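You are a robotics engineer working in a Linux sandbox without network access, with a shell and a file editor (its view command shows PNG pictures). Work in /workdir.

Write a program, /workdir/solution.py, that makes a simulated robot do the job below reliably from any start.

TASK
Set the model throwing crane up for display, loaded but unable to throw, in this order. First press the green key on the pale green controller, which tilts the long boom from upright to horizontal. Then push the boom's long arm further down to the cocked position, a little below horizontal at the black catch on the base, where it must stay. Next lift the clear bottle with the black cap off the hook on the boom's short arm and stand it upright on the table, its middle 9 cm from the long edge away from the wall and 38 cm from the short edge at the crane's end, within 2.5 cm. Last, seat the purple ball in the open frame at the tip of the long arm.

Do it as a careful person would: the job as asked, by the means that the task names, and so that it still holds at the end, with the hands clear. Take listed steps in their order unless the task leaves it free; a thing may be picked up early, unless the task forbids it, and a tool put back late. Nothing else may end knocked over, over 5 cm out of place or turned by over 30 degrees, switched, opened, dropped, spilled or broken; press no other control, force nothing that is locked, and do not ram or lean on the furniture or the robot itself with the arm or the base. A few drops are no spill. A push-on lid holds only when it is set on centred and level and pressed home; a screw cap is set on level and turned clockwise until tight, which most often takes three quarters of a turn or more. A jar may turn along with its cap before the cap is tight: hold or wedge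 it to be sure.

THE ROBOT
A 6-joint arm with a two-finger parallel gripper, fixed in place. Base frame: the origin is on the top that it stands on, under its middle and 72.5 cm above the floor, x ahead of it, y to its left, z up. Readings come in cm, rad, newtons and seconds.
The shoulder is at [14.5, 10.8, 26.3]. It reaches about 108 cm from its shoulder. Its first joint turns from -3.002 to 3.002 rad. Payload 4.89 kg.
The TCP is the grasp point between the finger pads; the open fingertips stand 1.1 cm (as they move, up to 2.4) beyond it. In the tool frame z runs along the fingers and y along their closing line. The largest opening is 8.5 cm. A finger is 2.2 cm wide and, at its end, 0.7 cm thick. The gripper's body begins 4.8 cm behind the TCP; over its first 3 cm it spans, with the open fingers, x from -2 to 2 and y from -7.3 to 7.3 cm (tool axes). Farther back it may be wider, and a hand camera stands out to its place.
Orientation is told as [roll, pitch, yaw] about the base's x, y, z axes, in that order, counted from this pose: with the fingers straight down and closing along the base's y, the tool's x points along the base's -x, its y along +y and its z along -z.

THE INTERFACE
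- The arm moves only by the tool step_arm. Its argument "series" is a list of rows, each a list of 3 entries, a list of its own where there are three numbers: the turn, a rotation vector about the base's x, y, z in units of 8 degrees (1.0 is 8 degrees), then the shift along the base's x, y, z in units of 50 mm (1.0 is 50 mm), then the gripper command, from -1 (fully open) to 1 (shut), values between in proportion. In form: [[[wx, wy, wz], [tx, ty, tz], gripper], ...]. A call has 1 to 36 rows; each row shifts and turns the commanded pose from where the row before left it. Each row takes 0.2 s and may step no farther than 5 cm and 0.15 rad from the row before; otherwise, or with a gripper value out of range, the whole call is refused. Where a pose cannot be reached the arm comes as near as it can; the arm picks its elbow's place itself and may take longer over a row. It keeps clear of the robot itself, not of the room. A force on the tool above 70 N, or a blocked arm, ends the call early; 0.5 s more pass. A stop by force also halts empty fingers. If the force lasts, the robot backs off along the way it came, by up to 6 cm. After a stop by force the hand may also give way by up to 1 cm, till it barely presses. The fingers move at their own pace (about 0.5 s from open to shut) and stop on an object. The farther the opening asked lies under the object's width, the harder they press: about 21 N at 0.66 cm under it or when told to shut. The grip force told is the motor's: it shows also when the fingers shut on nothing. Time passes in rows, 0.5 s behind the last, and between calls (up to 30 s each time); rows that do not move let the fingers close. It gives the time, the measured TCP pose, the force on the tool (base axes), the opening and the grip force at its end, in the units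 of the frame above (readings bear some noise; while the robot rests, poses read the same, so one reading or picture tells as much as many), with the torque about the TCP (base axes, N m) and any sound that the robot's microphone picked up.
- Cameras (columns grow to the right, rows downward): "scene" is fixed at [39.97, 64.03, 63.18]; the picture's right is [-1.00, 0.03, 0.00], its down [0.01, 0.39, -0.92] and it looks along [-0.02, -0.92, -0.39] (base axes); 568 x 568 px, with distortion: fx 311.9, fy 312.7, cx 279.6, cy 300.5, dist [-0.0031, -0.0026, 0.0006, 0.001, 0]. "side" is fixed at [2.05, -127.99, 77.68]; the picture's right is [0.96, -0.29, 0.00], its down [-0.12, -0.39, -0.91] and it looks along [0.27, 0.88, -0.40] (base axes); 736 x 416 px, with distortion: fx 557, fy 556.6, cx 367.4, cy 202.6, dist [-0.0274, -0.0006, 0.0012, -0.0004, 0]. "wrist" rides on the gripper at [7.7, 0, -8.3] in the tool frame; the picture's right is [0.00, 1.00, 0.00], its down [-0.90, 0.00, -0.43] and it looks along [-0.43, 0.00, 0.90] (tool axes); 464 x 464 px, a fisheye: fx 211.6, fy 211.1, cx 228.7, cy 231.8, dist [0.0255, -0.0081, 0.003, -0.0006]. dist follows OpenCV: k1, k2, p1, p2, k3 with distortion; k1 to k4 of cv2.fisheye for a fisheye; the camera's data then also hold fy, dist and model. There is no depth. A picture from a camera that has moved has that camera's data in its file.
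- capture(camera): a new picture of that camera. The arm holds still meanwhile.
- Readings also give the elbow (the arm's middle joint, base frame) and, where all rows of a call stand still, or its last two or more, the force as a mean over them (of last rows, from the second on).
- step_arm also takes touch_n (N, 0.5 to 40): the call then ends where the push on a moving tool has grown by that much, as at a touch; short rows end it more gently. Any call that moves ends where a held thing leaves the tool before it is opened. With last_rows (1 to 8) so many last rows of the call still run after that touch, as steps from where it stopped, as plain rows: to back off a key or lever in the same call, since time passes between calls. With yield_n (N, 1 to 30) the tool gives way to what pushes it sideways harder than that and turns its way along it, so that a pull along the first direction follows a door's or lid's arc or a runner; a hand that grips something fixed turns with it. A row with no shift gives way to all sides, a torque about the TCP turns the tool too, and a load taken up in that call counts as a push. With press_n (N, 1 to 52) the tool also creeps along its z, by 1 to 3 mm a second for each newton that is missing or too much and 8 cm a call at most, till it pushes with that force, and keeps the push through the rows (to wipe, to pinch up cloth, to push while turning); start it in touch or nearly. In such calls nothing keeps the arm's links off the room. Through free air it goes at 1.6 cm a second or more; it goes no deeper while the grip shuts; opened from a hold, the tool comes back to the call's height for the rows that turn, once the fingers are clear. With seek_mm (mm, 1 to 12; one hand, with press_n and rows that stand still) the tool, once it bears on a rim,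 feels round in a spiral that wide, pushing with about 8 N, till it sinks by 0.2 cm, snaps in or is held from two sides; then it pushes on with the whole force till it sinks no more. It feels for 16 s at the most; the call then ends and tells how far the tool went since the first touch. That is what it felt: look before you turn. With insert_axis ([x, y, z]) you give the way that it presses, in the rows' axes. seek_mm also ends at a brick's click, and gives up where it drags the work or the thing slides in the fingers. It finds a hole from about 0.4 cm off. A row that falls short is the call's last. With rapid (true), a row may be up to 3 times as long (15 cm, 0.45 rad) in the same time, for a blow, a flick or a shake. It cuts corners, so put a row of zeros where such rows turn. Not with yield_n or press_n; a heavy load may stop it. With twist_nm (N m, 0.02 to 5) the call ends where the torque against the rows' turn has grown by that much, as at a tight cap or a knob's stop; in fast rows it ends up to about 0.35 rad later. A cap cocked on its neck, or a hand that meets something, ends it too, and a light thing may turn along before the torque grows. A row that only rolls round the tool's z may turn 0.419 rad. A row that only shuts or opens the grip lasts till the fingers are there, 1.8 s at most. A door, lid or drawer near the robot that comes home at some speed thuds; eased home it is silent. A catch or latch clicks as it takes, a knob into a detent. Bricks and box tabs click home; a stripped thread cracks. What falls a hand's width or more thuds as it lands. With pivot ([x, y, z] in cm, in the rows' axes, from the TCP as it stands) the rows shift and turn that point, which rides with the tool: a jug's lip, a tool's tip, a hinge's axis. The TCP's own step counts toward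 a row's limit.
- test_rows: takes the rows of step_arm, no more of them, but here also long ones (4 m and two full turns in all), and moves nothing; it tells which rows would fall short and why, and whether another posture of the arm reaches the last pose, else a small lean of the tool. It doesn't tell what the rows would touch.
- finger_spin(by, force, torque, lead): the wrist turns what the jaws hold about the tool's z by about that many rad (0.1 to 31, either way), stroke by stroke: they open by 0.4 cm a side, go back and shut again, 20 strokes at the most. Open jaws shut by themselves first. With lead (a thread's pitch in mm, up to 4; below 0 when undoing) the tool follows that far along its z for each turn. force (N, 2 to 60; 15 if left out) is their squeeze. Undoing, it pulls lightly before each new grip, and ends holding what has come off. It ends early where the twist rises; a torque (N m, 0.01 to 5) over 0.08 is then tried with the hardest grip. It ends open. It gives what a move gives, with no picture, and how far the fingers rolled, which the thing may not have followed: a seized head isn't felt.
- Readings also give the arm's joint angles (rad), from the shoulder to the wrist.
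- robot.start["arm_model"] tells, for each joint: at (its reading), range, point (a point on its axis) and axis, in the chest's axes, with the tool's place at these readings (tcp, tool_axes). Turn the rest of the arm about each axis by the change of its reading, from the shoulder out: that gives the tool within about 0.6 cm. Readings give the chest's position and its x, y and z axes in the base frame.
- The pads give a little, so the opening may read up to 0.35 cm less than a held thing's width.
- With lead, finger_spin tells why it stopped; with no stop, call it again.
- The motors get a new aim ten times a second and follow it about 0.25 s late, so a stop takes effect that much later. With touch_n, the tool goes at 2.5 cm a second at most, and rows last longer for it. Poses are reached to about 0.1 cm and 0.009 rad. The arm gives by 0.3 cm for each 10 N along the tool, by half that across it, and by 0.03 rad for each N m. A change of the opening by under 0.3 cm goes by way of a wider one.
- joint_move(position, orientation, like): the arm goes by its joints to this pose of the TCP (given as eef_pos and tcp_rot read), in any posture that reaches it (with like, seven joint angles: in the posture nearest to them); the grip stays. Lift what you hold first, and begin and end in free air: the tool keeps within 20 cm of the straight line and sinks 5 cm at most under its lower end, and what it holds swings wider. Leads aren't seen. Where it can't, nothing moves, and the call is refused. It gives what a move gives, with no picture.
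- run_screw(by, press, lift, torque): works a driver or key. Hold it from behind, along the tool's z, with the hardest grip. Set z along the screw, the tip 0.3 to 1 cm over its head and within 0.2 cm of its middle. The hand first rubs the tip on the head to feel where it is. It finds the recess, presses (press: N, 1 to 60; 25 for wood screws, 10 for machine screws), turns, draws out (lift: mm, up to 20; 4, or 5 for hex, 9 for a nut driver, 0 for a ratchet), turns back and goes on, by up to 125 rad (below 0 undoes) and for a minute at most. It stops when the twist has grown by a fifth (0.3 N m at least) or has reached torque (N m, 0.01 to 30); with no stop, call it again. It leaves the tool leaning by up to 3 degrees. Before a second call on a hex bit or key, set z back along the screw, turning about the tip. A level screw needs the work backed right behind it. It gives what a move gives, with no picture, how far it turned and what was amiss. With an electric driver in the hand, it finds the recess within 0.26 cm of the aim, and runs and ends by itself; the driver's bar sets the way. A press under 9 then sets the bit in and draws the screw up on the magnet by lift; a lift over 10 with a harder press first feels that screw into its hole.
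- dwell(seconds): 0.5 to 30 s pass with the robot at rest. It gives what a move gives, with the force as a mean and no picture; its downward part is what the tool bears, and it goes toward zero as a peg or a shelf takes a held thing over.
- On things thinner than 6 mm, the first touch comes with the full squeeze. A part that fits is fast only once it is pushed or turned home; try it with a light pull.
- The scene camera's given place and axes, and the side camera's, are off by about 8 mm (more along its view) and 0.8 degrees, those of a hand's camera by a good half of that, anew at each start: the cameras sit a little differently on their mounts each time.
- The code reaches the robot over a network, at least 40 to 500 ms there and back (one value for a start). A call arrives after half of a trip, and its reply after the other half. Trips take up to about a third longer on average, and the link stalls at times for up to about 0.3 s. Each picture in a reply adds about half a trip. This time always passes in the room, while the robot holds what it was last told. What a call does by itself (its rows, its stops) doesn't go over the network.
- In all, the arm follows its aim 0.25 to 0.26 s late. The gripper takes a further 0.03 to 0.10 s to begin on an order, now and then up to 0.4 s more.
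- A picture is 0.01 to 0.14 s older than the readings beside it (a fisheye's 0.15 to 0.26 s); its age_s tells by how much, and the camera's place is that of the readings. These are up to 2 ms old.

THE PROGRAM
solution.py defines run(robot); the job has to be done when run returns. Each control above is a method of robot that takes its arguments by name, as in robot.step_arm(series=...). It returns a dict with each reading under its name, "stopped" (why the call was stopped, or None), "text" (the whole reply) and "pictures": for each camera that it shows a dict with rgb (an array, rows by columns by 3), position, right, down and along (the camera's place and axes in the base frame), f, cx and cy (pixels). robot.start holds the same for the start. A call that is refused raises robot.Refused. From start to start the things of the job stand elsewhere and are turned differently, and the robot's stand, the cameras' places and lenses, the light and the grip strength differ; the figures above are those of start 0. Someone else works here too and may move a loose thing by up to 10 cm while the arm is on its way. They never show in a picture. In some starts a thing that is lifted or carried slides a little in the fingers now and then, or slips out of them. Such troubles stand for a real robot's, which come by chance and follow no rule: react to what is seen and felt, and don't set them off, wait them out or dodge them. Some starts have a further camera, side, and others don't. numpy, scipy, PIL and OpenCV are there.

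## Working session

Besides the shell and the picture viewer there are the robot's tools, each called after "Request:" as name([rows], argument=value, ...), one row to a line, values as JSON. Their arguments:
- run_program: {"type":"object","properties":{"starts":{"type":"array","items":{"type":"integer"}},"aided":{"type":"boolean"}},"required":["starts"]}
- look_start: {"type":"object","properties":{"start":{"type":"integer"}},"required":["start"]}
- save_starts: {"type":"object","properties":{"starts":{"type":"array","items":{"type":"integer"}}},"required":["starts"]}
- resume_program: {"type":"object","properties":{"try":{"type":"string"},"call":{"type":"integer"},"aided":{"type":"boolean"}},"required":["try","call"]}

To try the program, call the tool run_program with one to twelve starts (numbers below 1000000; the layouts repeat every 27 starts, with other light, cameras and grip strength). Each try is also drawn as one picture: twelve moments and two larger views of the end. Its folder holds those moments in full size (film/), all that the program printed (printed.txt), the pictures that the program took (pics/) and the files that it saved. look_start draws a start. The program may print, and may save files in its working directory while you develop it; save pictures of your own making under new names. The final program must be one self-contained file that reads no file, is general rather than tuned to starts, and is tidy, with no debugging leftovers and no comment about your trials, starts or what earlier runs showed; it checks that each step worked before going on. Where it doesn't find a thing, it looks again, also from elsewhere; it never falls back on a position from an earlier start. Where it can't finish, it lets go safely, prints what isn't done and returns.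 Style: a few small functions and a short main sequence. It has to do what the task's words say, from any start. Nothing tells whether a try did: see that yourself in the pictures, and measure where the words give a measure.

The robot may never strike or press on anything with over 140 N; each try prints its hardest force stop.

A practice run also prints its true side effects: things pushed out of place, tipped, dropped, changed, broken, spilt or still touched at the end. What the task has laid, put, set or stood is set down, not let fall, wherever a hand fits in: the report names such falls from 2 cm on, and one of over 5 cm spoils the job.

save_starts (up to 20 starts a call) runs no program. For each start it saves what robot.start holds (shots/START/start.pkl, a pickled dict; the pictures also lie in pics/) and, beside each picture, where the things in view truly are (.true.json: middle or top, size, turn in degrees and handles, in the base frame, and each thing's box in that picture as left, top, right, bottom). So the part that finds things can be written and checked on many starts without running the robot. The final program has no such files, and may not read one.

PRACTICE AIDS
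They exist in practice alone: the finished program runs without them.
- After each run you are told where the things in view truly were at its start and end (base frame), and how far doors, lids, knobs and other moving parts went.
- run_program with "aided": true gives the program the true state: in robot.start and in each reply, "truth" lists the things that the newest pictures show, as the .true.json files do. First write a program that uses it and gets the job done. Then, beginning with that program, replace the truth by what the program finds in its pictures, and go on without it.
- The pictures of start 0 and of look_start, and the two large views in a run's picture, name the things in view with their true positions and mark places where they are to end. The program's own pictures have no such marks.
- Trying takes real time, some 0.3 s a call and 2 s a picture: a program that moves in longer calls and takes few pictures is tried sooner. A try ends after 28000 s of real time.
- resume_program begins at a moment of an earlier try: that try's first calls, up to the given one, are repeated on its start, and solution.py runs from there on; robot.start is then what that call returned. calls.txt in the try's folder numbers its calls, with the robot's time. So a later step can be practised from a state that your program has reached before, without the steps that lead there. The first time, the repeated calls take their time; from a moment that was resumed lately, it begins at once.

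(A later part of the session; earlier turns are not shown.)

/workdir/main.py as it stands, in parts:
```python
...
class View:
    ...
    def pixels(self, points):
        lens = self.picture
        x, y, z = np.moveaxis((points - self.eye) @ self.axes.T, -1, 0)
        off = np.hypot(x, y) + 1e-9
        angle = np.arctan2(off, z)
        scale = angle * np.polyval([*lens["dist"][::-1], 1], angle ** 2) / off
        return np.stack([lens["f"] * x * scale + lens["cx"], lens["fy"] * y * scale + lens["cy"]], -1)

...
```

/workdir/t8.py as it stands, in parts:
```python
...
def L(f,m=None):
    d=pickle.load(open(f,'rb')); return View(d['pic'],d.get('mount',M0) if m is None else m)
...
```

```bash
cd /workdir && r=$(ls -d runs/* | tail -1); sed -n '/find_goal/,$p' $r/log.txt | grep -E "STOP|find_ball|find_cap|pick_ball|unhook|TRUE drink" | cut -c1-140 | uniq | head -50
```

```text
     TRUE drinking bottle [79.6, -28.9, 9.0] 18
  find_ball -> [46.89, -11.34, 2.6]
     TRUE drinking bottle [79.6, -28.9, 9.0] 18
  find_ball -> [46.87, -11.38, 2.6]
     TRUE drinking bottle [79.6, -28.9, 9.0] 18
  find_ball -> [46.85, -11.38, 2.6]
     TRUE drinking bottle [79.6, -28.9, 9.0] 18
  find_ball -> [46.86, -11.3, 2.6]
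  pick_ball -> None
53 step_arm 26 3 t 108.5 [44.0, 9.71, 3.12] [0, 0, -90] F [-0.4, 0.3, -0.3] w 5.15 STOP row 17: touch 
     TRUE drinking bottle [79.6, -28.9, 9.0] 18
  find_ball -> [43.96, 9.66, 2.6]
     TRUE drinking bottle [79.6, -28.9, 9.0] 18
  find_cap -> [82.34, -28.79, 15.1]
  unhook_bottle -> None
69 step_arm 27 3 t 154.7 [47.89, -6.37, 20.9] [0, -9, 0] F [-0.7, 0.2, -2.6] w 7.27 STOP row 13: touch 
     TRUE drinking bottle [46.0, -6.5, 12.9] 0
  find_cap -> [37.31, -14.76, 19.55]
     TRUE drinking bottle [46.0, -6.5, 12.9] 0
  find_cap -> [46.61, -6.5, 19.55]
     TRUE drinking bottle [46.0, -6.5, 12.9] 0
  find_cap -> [46.83, -6.36, 19.55]
89 step_arm 27 3 t 203.7 [47.26, 1.22, 20.82] [0, 0, 0] F [0.1, -0.1, -4.1] w 7.28 STOP row 14: touch 
     TRUE drinking bottle [46.5, 1.1, 12.9] 0
  find_cap -> [47.22, 1.22, 19.55]
     TRUE drinking bottle [46.5, 1.1, 12.9] 0
  find_ball -> None
     TRUE drinking bottle [46.5, 1.1, 12.9] 0
  find_ball -> [44.02, 9.67, 2.6]
     TRUE drinking bottle [46.5, 1.1, 12.9] 0
  find_ball -> [44.0, 9.74, 2.6]
  pick_ball -> None
113 step_arm 27 3 t 272.4 [43.89, 9.73, 2.75] [0, -20, -75] F [0.1, -0.2, 0.7] w 5.15 STOP row 21: touch 
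```

```bash
cd /workdir && r=runs/019_start13; sed -n '/^69 /,/^85 /p' $r/log.txt | grep -v TRUE | cut -c1-130; cat > t18.py <<'E'
from t8 import *
v=L('runs/019_start13/v073.pkl')
im=cv2.resize(cv2.cvtColor(v.picture['rgb'],cv2.COLOR_RGB2BGR),None,fx=3,fy=3,interpolation=cv2.INTER_CUBIC)
for c,col in (((37.31,-14.76,19.55),(0,0,255)),((46.7,-6.5,19.55),(0,255,0))):
    for a in np.linspace(0,6.28,40):
        for h in (-1.25,1.25):
            p=v.pixels(np.array(c)+(3.65*np.cos(a),3.65*np.sin(a),h))*3+1; cv2.circle(im,tuple(np.round(p).astype(int)),1,col,-1)
cv2.imwrite('v/a.png',(255*(im[550:1100,300:950]/255.)**.75).astype(np.uint8))
E
ls $r/v07*; python3 t18.py
```

```text
69 step_arm 27 3 t 154.7 [47.89, -6.37, 20.9] [0, -9, 0] F [-0.7, 0.2, -2.6] w 7.27 STOP row 13: touch 
70 step_arm 3  t 156.0 [47.89, -6.37, 20.9] [0, -9, 0] F [0.0, -0.2, 0.3] w 8.54  
71 step_arm 8  t 158.2 [46.5, -6.38, 29.89] [0, -9, 0] F [-0.3, 0.3, 0.8] w 8.54  
72 step_arm 18  t 162.4 [47.06, 3.72, 33.62] [0, 0, -90] F [-0.3, 0.0, 0.3] w 8.54  
73 capture
  best_shift -> ([-9.7, -8.42, 0.0], 0.31)
  find_cap -> [37.31, -14.76, 19.55]
74 step_arm 15  t 166.2 [37.32, -14.82, 30.73] [0, 0, 0] F [-0.1, 0.4, -0.7] w 8.54  
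75 step_arm 21 4 t 171.0 [37.43, -14.73, 20.82] [0, 0, 0] F [0.3, -0.4, -0.7] w 8.54  
76 step_arm 3  t 172.7 [37.43, -14.72, 20.82] [0, 0, 0] F [0.2, -0.1, -0.9] w 0.01  
77 step_arm 3  t 174.5 [37.43, -14.72, 20.82] [0, 0, 0] F [0.3, -0.6, 0.4] w 8.52  
78 step_arm 7  t 176.4 [37.24, -14.66, 29.76] [0, 0, 0] F [1.2, -0.3, 1.2] w 8.52  
79 step_arm 20  t 181.2 [37.42, -4.95, 33.51] [0, 0, -90] F [0.0, -0.3, -0.1] w 8.52  
80 capture
  best_shift -> ([9.3, 8.26, 0.0], 0.36)
  find_cap -> [46.61, -6.5, 19.55]
81 step_arm 10  t 184.2 [46.6, 3.41, 33.66] [0, 0, -90] F [-0.3, 0.6, -0.6] w 8.52  
82 capture
  best_shift -> ([0.22, 0.14, 0.0], 0.31)
  find_cap -> [46.83, -6.36, 19.55]
83 step_arm 15  t 188.0 [46.89, -6.31, 30.74] [0, 0, 0] F [-0.3, 0.9, 0.9] w 8.52  
84 step_arm 21 4 t 192.8 [46.81, -6.31, 20.74] [0, 0, 0] F [0.9, 0.0, 0.5] w 8.52  
85 step_arm 3  t 194.1 [46.82, -6.36, 20.79] [0, 0, 0] F [-0.9, 0.0, 2.6] w 7.28  
runs/019_start13/v073.pkl
```

View /workdir/v/a.png

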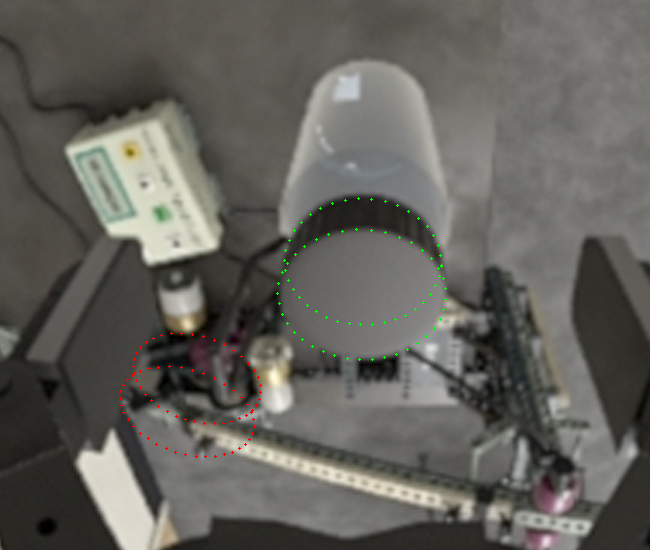

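```bash
cd /workdir && wc -l main.py && sed -n 1,420p main.py
```

```text
810 main.py
"""Set the model throwing crane up for display: level the boom, cock it, unhook the bottle, seat the ball.

Lengths are in cm and angles in degrees. A pose of the hand is (x, y, z, yaw, lean): the hand points down,
turned by yaw about the vertical and leant about its closing line, away from its camera.
Places on the crane are (out, side, up) from the boom's pivot, with out towards the short arm.
"""
from collections import namedtuple
from contextlib import suppress
from itertools import product

import cv2
import numpy as np
from scipy import ndimage
from scipy.optimize import least_squares
from scipy.spatial.distance import cdist
from scipy.spatial.transform import Rotation

# The hand and the arm.
OPEN, SHUT = -1.0, 1.0
SHUT_TIPS = 2.35                      # shut fingertips beyond the TCP
UPPER_ARM, FOREARM, WRIST, WRIST_LINK, WRIST_OFFSET = 42.5, 39.2, 24.2, 10.0, 13.3
BACK_LIMIT = -18.0                    # the robot stands at a wall: no part of the arm goes behind this x
ABOVE_ALL = 58.0
LOOKOUTS = [(50, -8), (48, 14), (52, -26), (40, 28), (34, -42)]

# The things' own measures.
BOX_SIDES, BOX_TOP, KEY_TOP, KEY_PITCH = (8.5, 11.2), 4.4, 4.7, 2.65
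PIVOT_HEIGHT, BOOM_TOP, PUSH_ARM = 18.1, 1.0, 22.0
UPRIGHT, LEVEL, COCKED, PAST_CATCH, UNLOADED = 41.0, 0.5, -12.9, -16.3, -18.0      # rise of the long arm
FRAME, SEAT = (-48.9, 0, 0.4), (-0.2, 0, 2.0)                       # on the boom; the ball's middle from there
FORK_END, LOOP_BAR, HUNG_CAP = (22.4, 0, 5.2), (19.4, 0, 4.6), (22.8, 0, -3.0)      # with the boom cocked
HUNG_TILT, GRASP_LEAN = 17.0, 8.0
CAP_RADIUS, CAP_HALF, CAP_HEIGHT, BOTTLE_RADIUS, BALL_RADIUS = 3.65, 1.25, 19.55, 4.4, 2.6
BALL_OUT, LEAST_BALL_OUT = 1.35, 0.4    # the ball's middle beyond the TCP, so that the fingertips clear the frame
FROM_LONG_EDGE, FROM_SHORT_EDGE = 9.0, 38.0

UP = np.array([0.0, 0.0, 1.0])


class Trouble(Exception):
    """A step that cannot be finished."""


class Slipped(Trouble):
    """The held thing has left the fingers."""


def turn(yaw, lean=0.0):
    return Rotation.from_euler("ZY", [yaw, lean], degrees=True).as_matrix()


def pose(place, yaw, lean=0.0):
    return np.array([*place, yaw, lean], float)


def backed(start, by):
    """The pose drawn back along the fingers."""
    return pose(start[:3] + by * turn(*start[3:])[:, 2], *start[3:])


def unit(vectors):
    return vectors / np.linalg.norm(vectors, axis=-1, keepdims=True)


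def apart(a, b):
    """Horizontal distance."""
    return np.hypot(a[0] - b[0], a[1] - b[1])


def heading(vector):
    return np.degrees(np.arctan2(vector[1], vector[0]))


class Crane:
    def __init__(self, pivot, yaw):
        self.pivot, self.yaw = pivot, yaw

    def at(self, place, rise=0.0):
        """A place on the crane, or on its boom at that rise, in the base frame."""
        return self.pivot + np.asarray(place, float) @ turn(self.yaw, rise).T


# ---------------------------------------------------------------- the hand

class Hand:
    def __init__(self, robot, site):
        self.robot, self.site, self.reading = robot, site, robot.start
        self.grip, self.mount = OPEN, np.zeros(6)
        self.load, self.rest = NOTHING, None    # what it holds, and its pose when that rests on the table
        self.aim = pose(robot.start["eef_pos"], 0)
        self.aim = self.measured()

    def measured(self):
        _, lean, yaw = np.degrees(self.reading["tcp_rot"])
        return pose(self.reading["eef_pos"], yaw - 360 * round((yaw - self.aim[3]) / 360), lean)

    def rows(self, goals, step, swing):
        rows, here = [], self.aim
        for goal in goals:
            way = goal - here
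            count = int(max(np.linalg.norm(way[:3]) / step, np.hypot(*way[3:]) / swing)) + 1
            for i in range(count):
                before, after = (turn(*(here + way * k / count)[3:]) for k in (i, i + 1))
                spin = Rotation.from_matrix(after @ before.T).as_rotvec(degrees=True)
                rows.append([list(spin / 8), list(way[:3] / count / 5), self.grip])
            here = goal
        return rows

    def reach(self, *goals, step=4.0, swing=7.5, **guard):
        """Go straight from pose to pose. Tells whether the hand got there unstopped."""
        rows = self.rows([*goals, goals[-1]], step, swing)
        for first in range(0, len(rows), 36):
            self.reading = self.robot.step_arm(series=rows[first:first + 36], **guard)
            if self.reading["stopped"] or "out of reach" in self.reading["text"] or self.has_lost_load():
                self.aim = self.measured()
                if self.has_lost_load():
                    raise Slipped(f"the {self.load.name} slipped out of the fingers")
                return False
        self.aim = goals[-1]
        self.aim = (self.aim + self.measured()) / 2
        return True

    def move(self, *goals, **how):
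        if not self.reach(*goals, **how):
            raise Trouble(f"the arm did not get through ({self.reading['stopped'] or 'out of reach'})")

    def raised(self, by):
        return self.aim + pose(by * UP, 0)

    def travel(self, goal):
        way = self.site.route(self.aim, goal, self.load)
        if not way:
            raise Trouble("there is no free way for the arm")
        self.move(*way, step=4.0 if self.load is NOTHING else 2.5)

    def fingers(self, grip):
        self.grip, self.load, self.rest = grip, NOTHING, None
        self.reading = self.robot.step_arm(series=[[[0, 0, 0], [0, 0, 0], grip]] * 3)

    def take(self, load, rest=None):
        """Shut the fingers. Tells whether they then hold something as wide as that load."""
        self.fingers(SHUT)
        if abs(self.reading["grip_width"] - load.width) < 0.7:
            self.load, self.rest = load, rest
        return self.load is load

    def has_lost_load(self):
        return self.load is not NOTHING and self.reading["grip_width"] < self.load.width / 2

    def let_go(self):
        self.fingers(OPEN)
        self.move(backed(self.aim, 9), step=1.5)

    def set_down(self):
        """Lower the load till the table bears it, and let go."""
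        self.travel(backed(self.rest, 7))
        self.move(backed(self.rest, 2), step=0.5, touch_n=6)
        if self.reach(backed(self.rest, -2.5), step=0.18, touch_n=3):
            raise Trouble(f"no table was felt under the {self.load.name}")
        self.let_go()

    def wait(self, seconds):
        self.reading = self.robot.dwell(seconds=seconds)

    def look(self):
        return View(self.robot.capture(camera="wrist")["pictures"]["wrist"], self.mount)

    def search(self, what, places, find):
        """Look from one pose after the other until find(view) gives something."""
        for place in places:
            way = self.site.route(self.aim, place)
            found = find(self.look()) if way and self.reach(*way) else None
            if found is not None:
                return found
        raise Trouble(f"{what} was not found")


# ---------------------------------------------------------------- seeing

class View:
    """A picture of the hand's fisheye camera, scaled so that the room's usual grey is 1."""

    def __init__(self, picture, mount):
        self.picture = picture
        rgb = picture["rgb"].astype(np.float32)
        size = len(rgb)
        self.rgb = rgb / np.median(rgb[size // 8:size * 5 // 8, size // 6:size * 5 // 6], axis=(0, 1))
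        self.remount(mount)

    def remount(self, mount):
        """Correct the camera's given place and axes by a shift and a turn in its own axes."""
        axes = np.array([self.picture[name] for name in ("right", "down", "along")])
        self.eye = self.picture["position"] + mount[:3] @ axes
        self.axes = Rotation.from_rotvec(mount[3:], degrees=True).as_matrix() @ axes
        return self

    def pixels(self, points):
        lens = self.picture
        x, y, z = np.moveaxis((points - self.eye) @ self.axes.T, -1, 0)
        off = np.hypot(x, y) + 1e-9
        angle = np.arctan2(off, z)
        scale = angle * np.polyval([*lens["dist"][::-1], 1], angle ** 2) / off
        return np.stack([lens["f"] * x * scale + lens["cx"], lens["fy"] * y * scale + lens["cy"]], -1)

    def rays(self, pixels):
        lens = self.picture
        matrix = np.array([[lens["f"], 0, lens["cx"]], [0, lens["fy"], lens["cy"]], [0, 0, 1]])
        flat = cv2.fisheye.undistortPoints(pixels.reshape(-1, 1, 2).astype(float), matrix, np.array(lens["dist"]))
        return unit(np.c_[flat[:, 0], np.ones(len(flat))] @ self.axes)

    def colour(self, points):
        where = np.moveaxis(self.pixels(points)[..., ::-1], -1, 0)
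        return np.stack([ndimage.map_coordinates(self.rgb[..., c], where, order=1) for c in range(3)], -1)

    def light(self, points):
        return np.log(self.colour(points).mean(-1) + 0.2)

    def patches(self, mask_of, middle, reach, grain):
        """(area, points) of the patches that mask_of picks on the level plane round middle, largest first."""
        steps = np.arange(-reach, reach, grain)
        grid = middle + np.stack(np.meshgrid(steps, steps, [0.0], indexing="ij"), -1)[:, :, 0]
        labels, count = ndimage.label(ndimage.binary_fill_holes(mask_of(self.colour(grid))))
        patches = [grid[box][labels[box] == i + 1] for i, box in enumerate(ndimage.find_objects(labels))]
        return [(len(patch) * grain ** 2, patch) for patch in sorted(patches, key=len, reverse=True)]


def tinted(strong, weak, least):
    """Mask of the colours whose strong channels all exceed their weak ones by that share."""
    def mask_of(rgb):
        high, low = (rgb[..., ["rgb".index(name) for name in names]] for names in (strong, weak))
        return high.min(-1) - low.max(-1) > least * (rgb.max(-1) + 0.2)
    return mask_of


def find_controller(view):
    """Rough middle of the pale box, known by its sides."""
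    def pale(rgb):
        return ndimage.binary_opening(ndimage.binary_fill_holes(rgb[..., 1] > 1.7), np.ones((9, 9)))
    for area, patch in view.patches(pale, np.array([*view.eye[:2], BOX_TOP]), 45, 0.3):
        sides = np.sort(cv2.minAreaRect(patch[:, :2].astype(np.float32))[1])
        red, green, blue = np.median(view.colour(patch), axis=0)
        if np.abs(sides - BOX_SIDES).max() < 1.2 and area > 0.88 * sides.prod() and green > 1.03 * blue:
            return patch.mean(0)
    return None


def find_keys(view, near):
    """Middles of the green key, the yellow key and the display."""
    def middles(mask_of, height, least, most):
        patches = view.patches(mask_of, np.array([*near[:2], height]), 14, 0.07)
        hulls = [cv2.moments(cv2.convexHull(patch[:, :2].astype(np.float32))) for _, patch in patches]
        return [(hull["m10"] / hull["m00"], hull["m01"] / hull["m00"], height)
                for hull in hulls if least < hull["m00"] < most]
    for green, yellow, display in product(middles(tinted("g", "rb", 0.13), KEY_TOP - 0.1, 0.25, 2.6),
                                          middles(tinted("rg", "b", 0.25), KEY_TOP - 0.1, 0.4, 2.6),
                                          middles(tinted("gb", "r", 0.1), BOX_TOP, 13, 23)):
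        if abs(apart(green, yellow) - 2 * KEY_PITCH) < 0.6 and max(apart(green, display), apart(yellow, display)) < 6:
            return np.array([green, yellow, display])
    return None


def fit_mount(views, sightings):
    """The camera's true seat on the hand, from the same marks seen from several poses, and the misfit."""
    seen = [view.pixels(marks) for view, marks in zip(views, sightings)]
    heights = sightings[0][:, 2]

    def misfit(guess):
        marks = np.c_[guess[6:].reshape(-1, 2), heights]
        errors = [view.remount(guess[:6]).pixels(marks) - pixels for view, pixels in zip(views, seen)]
        return np.r_[np.ravel(errors), 0.4 * guess[:6]]
    fit = least_squares(misfit, np.r_[np.zeros(6), sightings[0][:, :2].ravel()], loss="soft_l1")
    return fit.x[:6], np.sqrt(np.mean(fit.fun ** 2))


def find_pivot(view):
    """The crane, from the two magenta spacers on its axle. Its short arm points away from the robot."""
    patches = view.patches(tinted("rb", "g", 0.12), np.array([*view.eye[:2], PIVOT_HEIGHT]), 45, 0.12)
    spacers = [patch.mean(0) for area, patch in patches if 1 < area < 9]
    for a, b in product(spacers, repeat=2):
        out = np.cross(a - b, UP)
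        if 3.2 < apart(a, b) < 6.5 and out @ a > 0:
            return Crane((a + b) / 2, heading(out))
    return None


def boom_contrast(view, crane, rise):
    """How much lighter than both its sides the boom's white top would be, for that crane and rise."""
    outs = np.r_[np.linspace(-26, -3, 50), np.linspace(3, 14, 24)]
    rails = crane.at([[(out, side, 0.85) for out in outs] for side in (-0.55, 0.55)], rise)
    line = rails.mean(0)
    across = unit(np.cross(line[-1] - line[0], line - view.eye))
    beside = line + np.array([-1.5, -1.15, 1.15, 1.5])[:, None, None] * across
    return view.light(rails).mean() - view.light(beside).mean()


def find_crane(view, rise):
    """The crane as seen from straight above its boom, which gives its line exactly."""
    best = find_pivot(view)
    if best is None:
        return None
    for sides, yaws in ((np.arange(-0.9, 1, 0.3), np.arange(-12, 12, 0.7)),
                        (np.arange(-0.3, 0.31, 0.05), np.arange(-1, 1.01, 0.1))):
        guesses = [Crane(best.at((0, side, 0)), best.yaw + yaw) for side, yaw in product(sides, yaws)]
        best = max(guesses, key=lambda crane: boom_contrast(view, crane, rise))
    return best if boom_contrast(view, best, rise) > 0.25 else None


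def find_rise(view, crane):
    """The long arm's angle above the horizontal, from a view beside the crane."""
    contrast, rise = max((boom_contrast(view, crane, rise), rise) for rise in np.arange(-24, 46, 0.25))
    return rise if contrast > 0.25 else None


def best_shift(view, light, dark, axes, reach):
    """The shift along two axes at which the light and dark points fit the picture best, and their contrast."""
    shift = np.zeros(3)
    for span, grain in ((reach, 0.2), (0.3, 0.04)):
        steps = np.arange(-span, span + grain / 2, grain)
        shifts = shift + np.array(list(product(steps, steps))) @ axes[:, :2].T
        contrast = (view.light(light + shifts[:, None]) - view.light(dark + shifts[:, None])).mean(1)
        shift = shifts[contrast.argmax()]
    return shift, contrast.max()


def find_cap(view, near, axis, reach):
    """Middle of the cap at that height, from the outline of its black side."""
    side = unit(np.cross(axis, view.eye - near))
    front = np.cross(side, axis)
    angles = np.radians(np.linspace(-75, 75, 25))[:, None]
    arc = CAP_RADIUS * (np.cos(angles) * front + np.sin(angles) * side)
    ends = [(sign * CAP_RADIUS * side + up * axis, sign * side) for sign in (-1, 1) for up in np.linspace(-1, 1, 9)]
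    rim = np.vstack([arc + CAP_HALF * axis, arc - CAP_HALF * axis, [point for point, _ in ends]])
    out = np.vstack([[axis] * len(arc), [-axis] * len(arc), [way for _, way in ends]])
    shift, contrast = best_shift(view, near + rim + 0.3 * out, near + rim - 0.3 * out, np.eye(3), reach)
    return near + shift if contrast > 0.25 else None


def find_frame(view, crane, rise):
    """Middle of the open frame at the long arm's tip, from its light bars round a dark opening."""
    axes, middle = turn(crane.yaw, rise), crane.at(FRAME, rise)
    bars = [(along, sign * 1.7, 0, 0, sign, 0) for sign in (-1, 1) for along in np.linspace(-1.5, 1.5, 9)]
    bars += [(sign * 2.0, along, 0, sign, 0, 0) for sign in (-1, 1) for along in np.linspace(-1.2, 1.2, 9)]
    edge, out = (part @ axes.T for part in np.hsplit(np.array(bars), 2))
    shift, contrast = best_shift(view, middle + edge + 0.2 * out, middle + edge - 0.2 * out, axes, 1.6)
    return middle + shift if contrast > 0.2 else None


def find_edge(view, start, yaw):
    """(point, outward normal) of the table's edge beyond start: a step in light or hue all along a line."""
    def step_at(offsets, yaw):
        out, along = turn(yaw)[:, :2].T
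        lines = start + offsets[:, None, None] * out + np.linspace(-20, 20, 120)[:, None] * along
        light_and_hue = np.log(view.colour(lines) + 0.1) @ [[1 / 3, -3], [1 / 3, 0], [1 / 3, 3]]
        step = ndimage.correlate1d(light_and_hue, np.sign(np.arange(-4, 5)) / 4, axis=0)
        return np.linalg.norm(step.reshape(len(offsets), 6, -1, 2).mean(2), axis=-1).min(1)
    offsets, yaws = np.arange(0, 18, 0.12), yaw + np.arange(-8, 8.1, 0.25)
    steps = np.array([step_at(offsets, one) for one in yaws])
    row, column = np.unravel_index(steps.argmax(), steps.shape)
    out = turn(yaws[row])[:, 0]
    return (start + offsets[column] * out, out) if steps.max() > 0.045 else None


def fit_cone(rays):
    """Axis and half angle of the cone that most of the rays lie on, and how far they stray from it."""
    kept = rays
    for _ in range(4):
        cone = np.linalg.lstsq(kept, np.ones(len(kept)), rcond=None)[0]
        misses = np.abs(rays @ cone - 1)
        kept = rays[misses <= np.percentile(misses, 70)]
    angles = np.arccos(np.clip(kept @ unit(cone), -1, 1))
    return unit(cone), angles.mean(), angles.std()


def ball_rim(view, axis, angle):
    """The rays near that cone at which the purple falls off most steeply."""
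    right = unit(np.cross(axis, view.axes[1]))
    around = np.linspace(0, 2 * np.pi, 60, endpoint=False)[:, None, None]
    off = angle + np.linspace(-0.028, 0.028, 120)[:, None]
    rays = np.cos(off) * axis + np.sin(off) * (np.cos(around) * right + np.sin(around) * np.cross(axis, right))
    slope = ndimage.gaussian_filter1d(view.colour(view.eye + rays) @ (0, -1, 1), 10, order=1, mode="nearest")
    return rays[np.arange(len(rays)), slope.argmin(1)]


def find_ball(view, height=None):
    """Middle of the purple ball, placed by its size in the picture, or at that height if its size fits there."""
    purple = tinted("b", "rg", 0.14)(view.rgb) & (view.rgb[..., 0] > 0.97 * view.rgb[..., 1])
    purple = ndimage.binary_opening(ndimage.binary_fill_holes(purple), iterations=2)
    outlines, _ = cv2.findContours(purple.astype(np.uint8), cv2.RETR_EXTERNAL, cv2.CHAIN_APPROX_NONE)
    for outline in sorted((one for one in outlines if len(one) > 24), key=len, reverse=True):
        axis, angle, _ = fit_cone(view.rays(outline))
        axis, angle, stray = fit_cone(ball_rim(view, axis, angle))
        by_size = BALL_RADIUS / np.sin(angle)
        distance = by_size if height is None else (height - view.eye[2]) / axis[2]
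        if stray < 0.06 * angle and abs(distance / by_size - 1) < 0.2:
            return view.eye + distance * axis
    return None


# ---------------------------------------------------------------- keeping clear

def beads(a, b, radius):
    """A rod as a row of spheres (x, y, z, radius)."""
    count = int(np.linalg.norm(np.subtract(b, a)) / max(radius / 2, 1)) + 2
    return np.c_[np.linspace(a, b, count), np.full(count, radius)]


HAND_SHAPE = np.vstack([beads((0, side * 4.6, -0.2), (0, side * 4.6, 2), 1.1) for side in (-1, 1)]
                       + [beads((0, -5.4, up), (0, 5.4, up), 2.2) for up in (4.5, 7.5)]
                       + [beads((0, 0, 11), (0, 0, WRIST), 4.2), beads((-7.8, 0, 9.3), (3.8, 0, 9.6), 2.3)])
Load = namedtuple("Load", "name width shape")
NOTHING = Load("nothing", 0.0, np.zeros((0, 4)))
BALL = Load("ball", 2 * BALL_RADIUS, np.array([(0, 0, -BALL_OUT, BALL_RADIUS)]))
BOTTLE = Load("bottle", 2 * CAP_RADIUS, beads((-0.6, 0, -2), (-1.8, 0, -16), BOTTLE_RADIUS + 1))


def arm_shape(hand_pose, shoulder, load):
    """Spheres round the hand with its load, the wrist's links and the elbow, and the roll of the last joint."""
    axes = turn(*hand_pose[3:])
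    wrist = hand_pose[:3] + WRIST * axes[:, 2]
    swing = heading(wrist - shoulder) - np.degrees(np.arcsin(min(WRIST_OFFSET / apart(wrist, shoulder), 1)))
```

```bash
cd /workdir && sed -n 420,900p main.py
```

```text
    swing = heading(wrist - shoulder) - np.degrees(np.arcsin(min(WRIST_OFFSET / apart(wrist, shoulder), 1)))
    ahead, left, _ = turn(swing).T
    knee = wrist + WRIST_LINK * unit(np.cross(axes[:, 2], left))
    far, high = (knee - shoulder) @ ahead, (knee - shoulder) @ UP
    span = np.hypot(far, high)
    bend = np.arccos(min((UPPER_ARM ** 2 + span ** 2 - FOREARM ** 2) / (2 * UPPER_ARM * span), 1))
    slope = np.arctan2(high, far) + bend
    elbow = shoulder + UPPER_ARM * (np.cos(slope) * ahead + np.sin(slope) * UP)
    hand = np.vstack([HAND_SHAPE, load.shape])
    forearm_end = knee - WRIST_OFFSET * left
    spheres = [np.c_[hand_pose[:3] + hand[:, :3] @ axes.T, hand[:, 3]], beads(wrist, knee, 4.5),
               beads(knee + 2 * left, forearm_end - left, 5.0), beads(forearm_end, elbow, 4.5),
               beads(elbow, elbow + 16 * left, 6.5)]
    return np.vstack(spheres), swing - hand_pose[3]


def length(way):
    return np.linalg.norm(np.diff(way[:, :3], axis=0), axis=1).sum()


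def poses_along(way):
    counts = np.ceil(np.abs(np.diff(way, axis=0)) @ (1, 1, 1, 0.15, 0.3) / 3).astype(int)
    legs = [np.linspace(a, b, count, endpoint=False) for a, b, count in zip(way, way[1:], counts)]
    return np.vstack([*legs, way[-1]])


class Site:
    """What is known of the table and the things on it, and the ways between them."""

    def __init__(self, start):
        self.shoulder = np.add(start["chest position"], start["arm_model"]["point"][0])
        self.crane = self.keys = self.bottle = self.goal = None
        self.rise = UPRIGHT

    def obstacles(self):
        rods = [(self.shoulder * (1, 1, 0), self.shoulder, 7.5)]
        if self.crane is not None:
            at, low = self.crane.at, 3 - PIVOT_HEIGHT
            rods += [(at((-33, 0, low + 1)), at((0, 0, low + 1)), 5.5),                 # base and winch
                     (at((-28, 7, low)), at((-10, 6, low)), 2.5),                       # catch motor and bracket
                     (at((-1, 0, low)), at((-1, 0, -3)), 6.0),                          # tower
                     (at((-50, 0, 0), self.rise), at((22, 0, 0), self.rise), 2.5),      # boom
                     (at((-37, 0, 0), self.rise), at((-23, 0, low)), 1.0),              # winch string
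                     (at((-25, 12, low - 1)), at((-1, 6.5, -1.5)), 0.8),                # sensor cable
                     (at((-63, 0, low)), at((-63, 0, -2)), 7.5),                        # ball cart
                     (self.keys[0] * (1, 1, 0), self.keys[-1] * (1, 1, 0), 6.0)]        # controller
            rods += [(at((out, side, low)), at((out, side, 20)), 8.5)                   # printer
                     for out, side in ((-40.5, 62), (-41, 73), (-52, 62))]
        if self.bottle is not None:
            foot, loop = self.bottle * (1, 1, 0), self.bottle + turn(self.crane.yaw) @ (-5, 0, 0)
            rods += [(foot, self.bottle - 1.5 * UP, BOTTLE_RADIUS), (loop, loop + 5.5 * UP, 1.7)]
        return np.vstack([beads(*rod) for rod in rods])

    def room(self, hand_pose, obstacles, load=NOTHING):
        """The least gap from the arm and its load to the things, the wall or the last joint's stop."""
        shape, roll = arm_shape(hand_pose, self.shoulder, load)
        gaps = cdist(shape[:, :3], obstacles[:, :3]) - shape[:, 3:] - obstacles[:, 3]
        return min(gaps.min(), (shape[:, 0] - shape[:, 3]).min() - BACK_LIMIT, (172 - abs(roll)) / 4)

    def detours(self, place, heights, pushes):
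        """That pose raised to each height and pushed away from the shoulder by each length."""
        outward = unit((place[:3] - self.shoulder) * (1, 1, 0))
        return [place + pose(push * outward + max(height - place[2], 0) * UP, 0)
                for height, push in product(heights, pushes)]

    def route(self, start, goal, load=NOTHING):
        """The poses that lead to the goal by a short way with room to spare; none if there is no such way."""
        ends = [self.detours(end, (0, 18, 26, 34, ABOVE_ALL), (0, 12)) for end in (start, goal)]
        ways = [[start, a, middle, b, goal]
                for a, b in product(*ends) for middle in self.detours((a + b) / 2, [0], (0, 12, -8))]
        obstacles, best, least = self.obstacles(), [], np.inf
        for way in sorted(np.unique(ways, axis=0), key=length):
            if length(way) > least:
                break
            rooms = np.array([self.room(one, obstacles, load) for one in poses_along(way)])
            cost = length(way) + (np.maximum(5 - rooms, 0) ** 2).sum()
            if cost < least and rooms.min() >= min(rooms[0] - 0.5, 0):
                best, least = way, cost
        return list(best[1:])

    def ball_grasp(self, ball):
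        """The grasp of the ball that leaves the arm the most room, as upright as may be."""
        def worth(grasp):
            room = min(self.room(backed(grasp, by), obstacles) for by in (0, 4, 8, 12))
            return min(room, 2.5) - 0.02 * abs(grasp[4]) - 0.002 * abs(grasp[3] + 90)
        obstacles = self.obstacles()
        grasp = max((backed(pose(ball, yaw, lean), BALL_OUT)
                     for yaw, lean in product(range(-240, 151, 15), range(-30, 31, 10))), key=worth)
        if self.room(grasp, obstacles) < -0.7:
            raise Trouble("there is no room to grasp the ball")
        return grasp


# ---------------------------------------------------------------- the steps

def near_keys(site, offset, yaw):
    return pose(site.keys[0] + turn(site.crane.yaw) @ offset, site.crane.yaw + yaw)


def survey(hand, site):
    """Find the crane and the controller, and learn the camera's seat on the hand from the keys."""
    def both(view):
        found = find_crane(view, UPRIGHT), find_controller(view)
        return None if any(one is None for one in found) else found
    lookouts = [pose((x, y, ABOVE_ALL), 0) for x, y in LOOKOUTS]
    hand.move(hand.raised(max(ABOVE_ALL - hand.aim[2], 0)))
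    site.crane, *site.keys = hand.search("the crane with its controller", lookouts, both)
    for _ in range(3):
        views, sightings = [], []
        for offset, yaw in (((10, 7, 25), 0), ((7, 1, 22), -170), ((1, 4, 12), -170),
                            ((11, 2, 11), -90), ((3, 1, 9), 0)):
            hand.travel(near_keys(site, offset, yaw))
            view = hand.look()
            keys = find_keys(view, site.keys[0])
            if keys is not None:
                site.keys = keys
                views.append(view)
                sightings.append(keys)
        if len(views) >= 4:
            mount, misfit = fit_mount(views, sightings)
            if misfit < 0.7:
                hand.mount = mount
                return
    raise Trouble("the controller's keys were not made out")


def press_green_key(hand, site):
    """Hover over the key till it lies right under the fingertips, then press it."""
    hand.fingers(SHUT)
    for _ in range(5):
        places = [hand.aim] + [near_keys(site, offset, 0) for offset in ((5, 2, 16), (10, 7, 25))]
        site.keys = hand.search("the green key", places, lambda view: find_keys(view, site.keys[0]))
        green, yellow, _ = site.keys
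        row = (heading(yellow - green) - site.crane.yaw) % 180 - 90
        press = pose((*green[:2], KEY_TOP + SHUT_TIPS), site.crane.yaw + row)
        if np.linalg.norm(hand.measured()[:3] - backed(press, 3)[:3]) < 0.3:
            hand.reach(backed(press, 0.6), backed(press, -0.7), step=0.12, touch_n=5)
            hand.move(backed(press, 8))
            return
        hand.move(backed(press, 4), backed(press, 3))
    raise Trouble("the hand did not come to rest over the green key")


def boom_rise(hand, site):
    places = [pose(site.crane.at(place), site.crane.yaw - 90, -15) for place in ((-10, 15, 17), (-14, 20, 22))]
    site.rise = hand.search("the boom", places, lambda view: find_rise(view, site.crane))
    return site.rise


def level_boom(hand, site):
    for _ in range(3):
        press_green_key(hand, site)
        hand.fingers(OPEN)
        hand.wait(3)
        if abs(boom_rise(hand, site) - LEVEL) < 8:
            places = [pose(site.crane.at(place), site.crane.yaw) for place in ((-4, 0, 20), (0, 0, 25), (-7, 1, 18))]
            site.crane = hand.search("the boom's line", places, lambda view: find_crane(view, LEVEL))
            return
        hand.travel(near_keys(site, (5, 2, 16), 0))
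    raise Trouble("the boom did not come level")


def cock_boom(hand, site):
    """Push the long arm past the catch with shut fingers, and ease it back onto the catch."""
    def touching(rise):
        out, rise = 1.1 - PUSH_ARM, np.radians(rise)
        return pose(site.crane.at((-PUSH_ARM, 0, BOOM_TOP / np.cos(rise) - out * np.tan(rise) + SHUT_TIPS)),
                    site.crane.yaw)
    for deeper in (0, 1, 2):
        hand.grip = SHUT
        hand.travel(backed(touching(LEVEL), 6))
        hand.move(backed(touching(LEVEL), 1.5))
        hand.reach(touching(PAST_CATCH - deeper), step=0.25, touch_n=8)
        hand.move(touching(COCKED + 3), step=0.25)
        hand.move(hand.raised(6))
        hand.grip = OPEN
        if boom_rise(hand, site) < COCKED + 3:
            return
    raise Trouble("the boom did not stay at the catch")


def find_goal(hand, site):
    """Where the bottle is to stand, measured from the table's two edges."""
    crane, edges = site.crane, []
    for start, yaw, places in (((-14, 32), 0, ((-10, 30, 18), (-16, 40, 26), (-6, 24, 24))),
                               ((-28, -4), -90, ((-26, -11, 18), (-18, -9, 24), (-30, -13, 22)))):
        start = crane.at((*start, -PIVOT_HEIGHT))
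        places = [pose(crane.at(place), crane.yaw + yaw) for place in places]
        edges.append(hand.search("the table's edge", places,
                                 lambda view: find_edge(view, start, crane.yaw + yaw)))
    (long_point, long_out), (short_point, short_out) = edges
    goal = np.linalg.solve([long_out[:2], short_out[:2]],
                           [long_point @ long_out - FROM_LONG_EDGE, short_point @ short_out - FROM_SHORT_EDGE])
    return np.array([*goal, CAP_HEIGHT])


def locate_ball(hand, site):
    places = [pose(site.crane.at(place), site.crane.yaw + yaw)
              for place, yaw in (((-6, 20, 20), 0), ((-6, 42, 20), 0), ((-24, 12, 20), -90), ((-36, 0, 20), -90))]
    return hand.search("the ball", places, lambda view: find_ball(view, BALL_RADIUS))


def pick_ball(hand, site):
    """Grasp the ball where a last look from just above it shows it, and lift it."""
    ball = None
    for _ in range(8):
        ball = locate_ball(hand, site) if ball is None else ball
        grasp = site.ball_grasp(ball)
        hand.travel(backed(grasp, 12))
        before, ball = ball, find_ball(hand.look(), BALL_RADIUS)
        if ball is None or apart(ball, before) > 1:
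            continue
        grasp = backed(pose(ball, *grasp[3:]), BALL_OUT)
        hand.move(backed(grasp, 6))
        with suppress(Slipped):
            if hand.reach(grasp, step=0.5, touch_n=5) and hand.take(BALL, rest=grasp):
                hand.move(backed(grasp, 12), step=1.5)
                return
        hand.let_go()
        ball = None
    raise Trouble("the ball could not be picked up")


def clear_place(hand, site):
    """Lay the ball aside if it is where the bottle is to stand."""
    aside = np.array([*site.goal[:2], BALL_RADIUS]) + turn(site.crane.yaw) @ (-3, 16, 0)
    for _ in range(4):
        if apart(locate_ball(hand, site), site.goal) > BOTTLE_RADIUS + BALL_RADIUS + 0.7:
            return
        pick_ball(hand, site)
        hand.rest = site.ball_grasp(aside)
        with suppress(Slipped):
            hand.set_down()
        hand.fingers(OPEN)
    raise Trouble("the ball stayed in the bottle's place")


def way_to_cap(crane, side):
    """Down to the hanging cap, just beyond the end of the fork."""
    gate = crane.at(np.add(FORK_END, (2.7, side, 0)))
    return [backed(pose(gate, crane.yaw, lean), by) for by, lean in ((4, -4), (0, 0), (-4, 5), (-7.5, GRASP_LEAN))]


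def way_off_hook(crane, side, grasp):
    """Lift the loop's bar over the hook's tip and draw it out, while the bottle swings upright about it."""
    bar, axes = crane.at(np.add(LOOP_BAR, (0, side, 0))), turn(crane.yaw)
    arm = axes.T @ (grasp[:3] - bar)
    return [pose(bar + axes @ (out, 0, up) + turn(crane.yaw, -back) @ arm, crane.yaw, GRASP_LEAN - back)
            for out, up, back in ((-0.4, 1.7, 2), (-0.4, 4.7, 10), (1.5, 4.7, 14), (4, 4.7, HUNG_TILT))]


def unhook_bottle(hand, site):
    """Take the bottle by its cap and off the hook. The farther out the cap hangs, the less the bottle is tilted."""
    crane, axes = site.crane, turn(site.crane.yaw)
    hung, axis = crane.at(HUNG_CAP), turn(crane.yaw, HUNG_TILT)[:, 2]
    places = [pose(hung + axes @ place, crane.yaw - 90) for place in ((1, 10, 14), (-1, 13, 16))]
    for _ in range(4):
        cap = hand.search("the bottle's cap", places, lambda view: find_cap(view, hung, axis, 2.4))
        out, side, _ = (cap - hung) @ axes
        tilt = HUNG_TILT - np.degrees(out / (LOOP_BAR[2] - HUNG_CAP[2]))
        way_in = way_to_cap(crane, side)
        hand.travel(backed(way_in[0], 2))
        hand.move(way_in[0])
        with suppress(Slipped):
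            if hand.reach(*way_in[1:], step=0.4, swing=1.2, touch_n=4) and hand.take(BOTTLE):
                grasp = hand.measured()
                way_out = way_off_hook(crane, side, grasp)
                if hand.reach(*way_out, step=0.35, swing=1.2, touch_n=9):
                    from_cap = turn(crane.yaw, -tilt) @ axes.T @ (grasp[:3] - cap)
                    hand.rest = pose(site.goal + from_cap, crane.yaw, GRASP_LEAN - tilt)
                    return
                hand.move(way_out[0], grasp, step=0.35, swing=1.2)
        hand.fingers(OPEN)
        hand.move(*[one for one in way_in[::-1] if one[2] > hand.aim[2]] or way_in[:1], step=0.8, swing=2.5)
    raise Trouble("the bottle did not come off the hook")


def standing_cap(hand, site):
    places = [pose(site.bottle + turn(site.crane.yaw) @ place, site.crane.yaw + yaw)
              for place, yaw in (((0, 10, 14), -90), ((-3, 0, 13), 0), ((9, 0, 14), -180))]
    return hand.search("the standing bottle", places, lambda view: find_cap(view, site.bottle, UP, 10))


def place_bottle(hand, site, *way):
    """Carry the held bottle along that way and set it down. Notes where to look for it, also after a slip."""
    site.bottle = None
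    try:
        hand.move(*way, step=2.5)
        hand.set_down()
        site.bottle = site.goal
    except Slipped:
        site.bottle = np.array([*hand.aim[:2], CAP_HEIGHT])
        hand.let_go()


def check_bottle(hand, site, within=1.8):
    """See that the bottle stands in its place; if it stands elsewhere, take it up and set it there."""
    for _ in range(4):
        site.bottle = standing_cap(hand, site)
        if apart(site.bottle, site.goal) < within:
            return
        grasp, rest = (pose(cap + CAP_HALF * UP, site.crane.yaw) for cap in (site.bottle, site.goal))
        hand.travel(backed(grasp, 10))
        if hand.reach(grasp, step=0.5, touch_n=4) and hand.take(BOTTLE, rest):
            place_bottle(hand, site, backed(grasp, 7))
        else:
            hand.let_go()
    raise Trouble("the bottle stands off its place")


def stand_bottle(hand, site):
    site.goal = find_goal(hand, site)
    clear_place(hand, site)
    unhook_bottle(hand, site)
    site.rise = UNLOADED
    axes = turn(site.crane.yaw)
    place_bottle(hand, site, hand.aim + pose(axes @ (-2, 12, 2), 0), hand.rest + pose(axes @ (16, 0, 7), 0),
                 backed(hand.rest, 7))
    check_bottle(hand, site, within=1.2)


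def find_seat(hand, site):
    """The pose of the hand with its TCP at the middle of the seated ball."""
    crane = site.crane
    if boom_rise(hand, site) > COCKED + 3:
        raise Trouble("the boom has left the catch")
    yaw = crane.yaw - 180
    places = [pose(crane.at(FRAME, UNLOADED) + turn(crane.yaw) @ place, yaw) for place in ((-1, 0, 12), (2, 0, 15))]
    frame = hand.search("the frame", places, lambda view: find_frame(view, crane, UNLOADED))
    return pose(frame + turn(crane.yaw, UNLOADED) @ SEAT, yaw)


def lower_ball(hand, seat):
    """Ease the held ball onto its seat, by where it is seen in the fingers. Tells whether it rests there."""
    hand.travel(backed(seat, 9))
    hand.move(backed(seat, 4), step=2.5)
    for _ in range(3):
        ball = find_ball(hand.look())
        if ball is None or not LEAST_BALL_OUT < hand.measured()[2] - ball[2] < SHUT_TIPS:
            return False
        target = hand.measured() + pose(seat[:3] - ball, 0)
        hand.reach(backed(target, 0.7), step=0.5, touch_n=3)
        hand.reach(backed(target, -0.6), step=0.1, touch_n=2.5)
        ball = find_ball(hand.look())
        if ball is not None and apart(ball, seat) < 0.4 and ball[2] < seat[2] + 0.4:
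            return True
        hand.reach(hand.raised(2.5), step=0.5)
    return False


def seat_ball(hand, site):
    """A ball that sits too deep in the fingers to reach its seat goes back on the table for a fresh grasp."""
    seat = find_seat(hand, site)
    for _ in range(10):
        pick_ball(hand, site)
        with suppress(Slipped):
            if not lower_ball(hand, seat):
                hand.set_down()
                continue
        hand.let_go()
        ball = find_ball(hand.look(), seat[2])
        if ball is not None and apart(ball, seat) < 0.8:
            return
    raise Trouble("the ball did not stay in the frame")


def give_up(hand):
    """Set down what the hand holds, open it and take it away."""
    try:
        with suppress(Slipped):
            if hand.rest is not None:
                hand.set_down()
        hand.fingers(OPEN)
        hand.reach(hand.raised(10), touch_n=10)
    except (Trouble, hand.robot.Refused) as trouble:
        print(f"The hand could not let go safely: {trouble}.")


def run(robot):
    site = Site(robot.start)
    hand = Hand(robot, site)
    steps = [(survey, "find the crane and its controller"), (level_boom, "level the boom"),
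             (cock_boom, "cock the boom"), (stand_bottle, "stand the bottle on the table"),
             (seat_ball, "seat the ball"), (check_bottle, "see that the bottle has kept its place")]
    for done, (step, _) in enumerate(steps):
        try:
            step(hand, site)
        except (Trouble, robot.Refused) as trouble:
            print(f"Stopped: {trouble}. Not done: {', '.join(name for _, name in steps[done:])}.")
            give_up(hand)
            return
```

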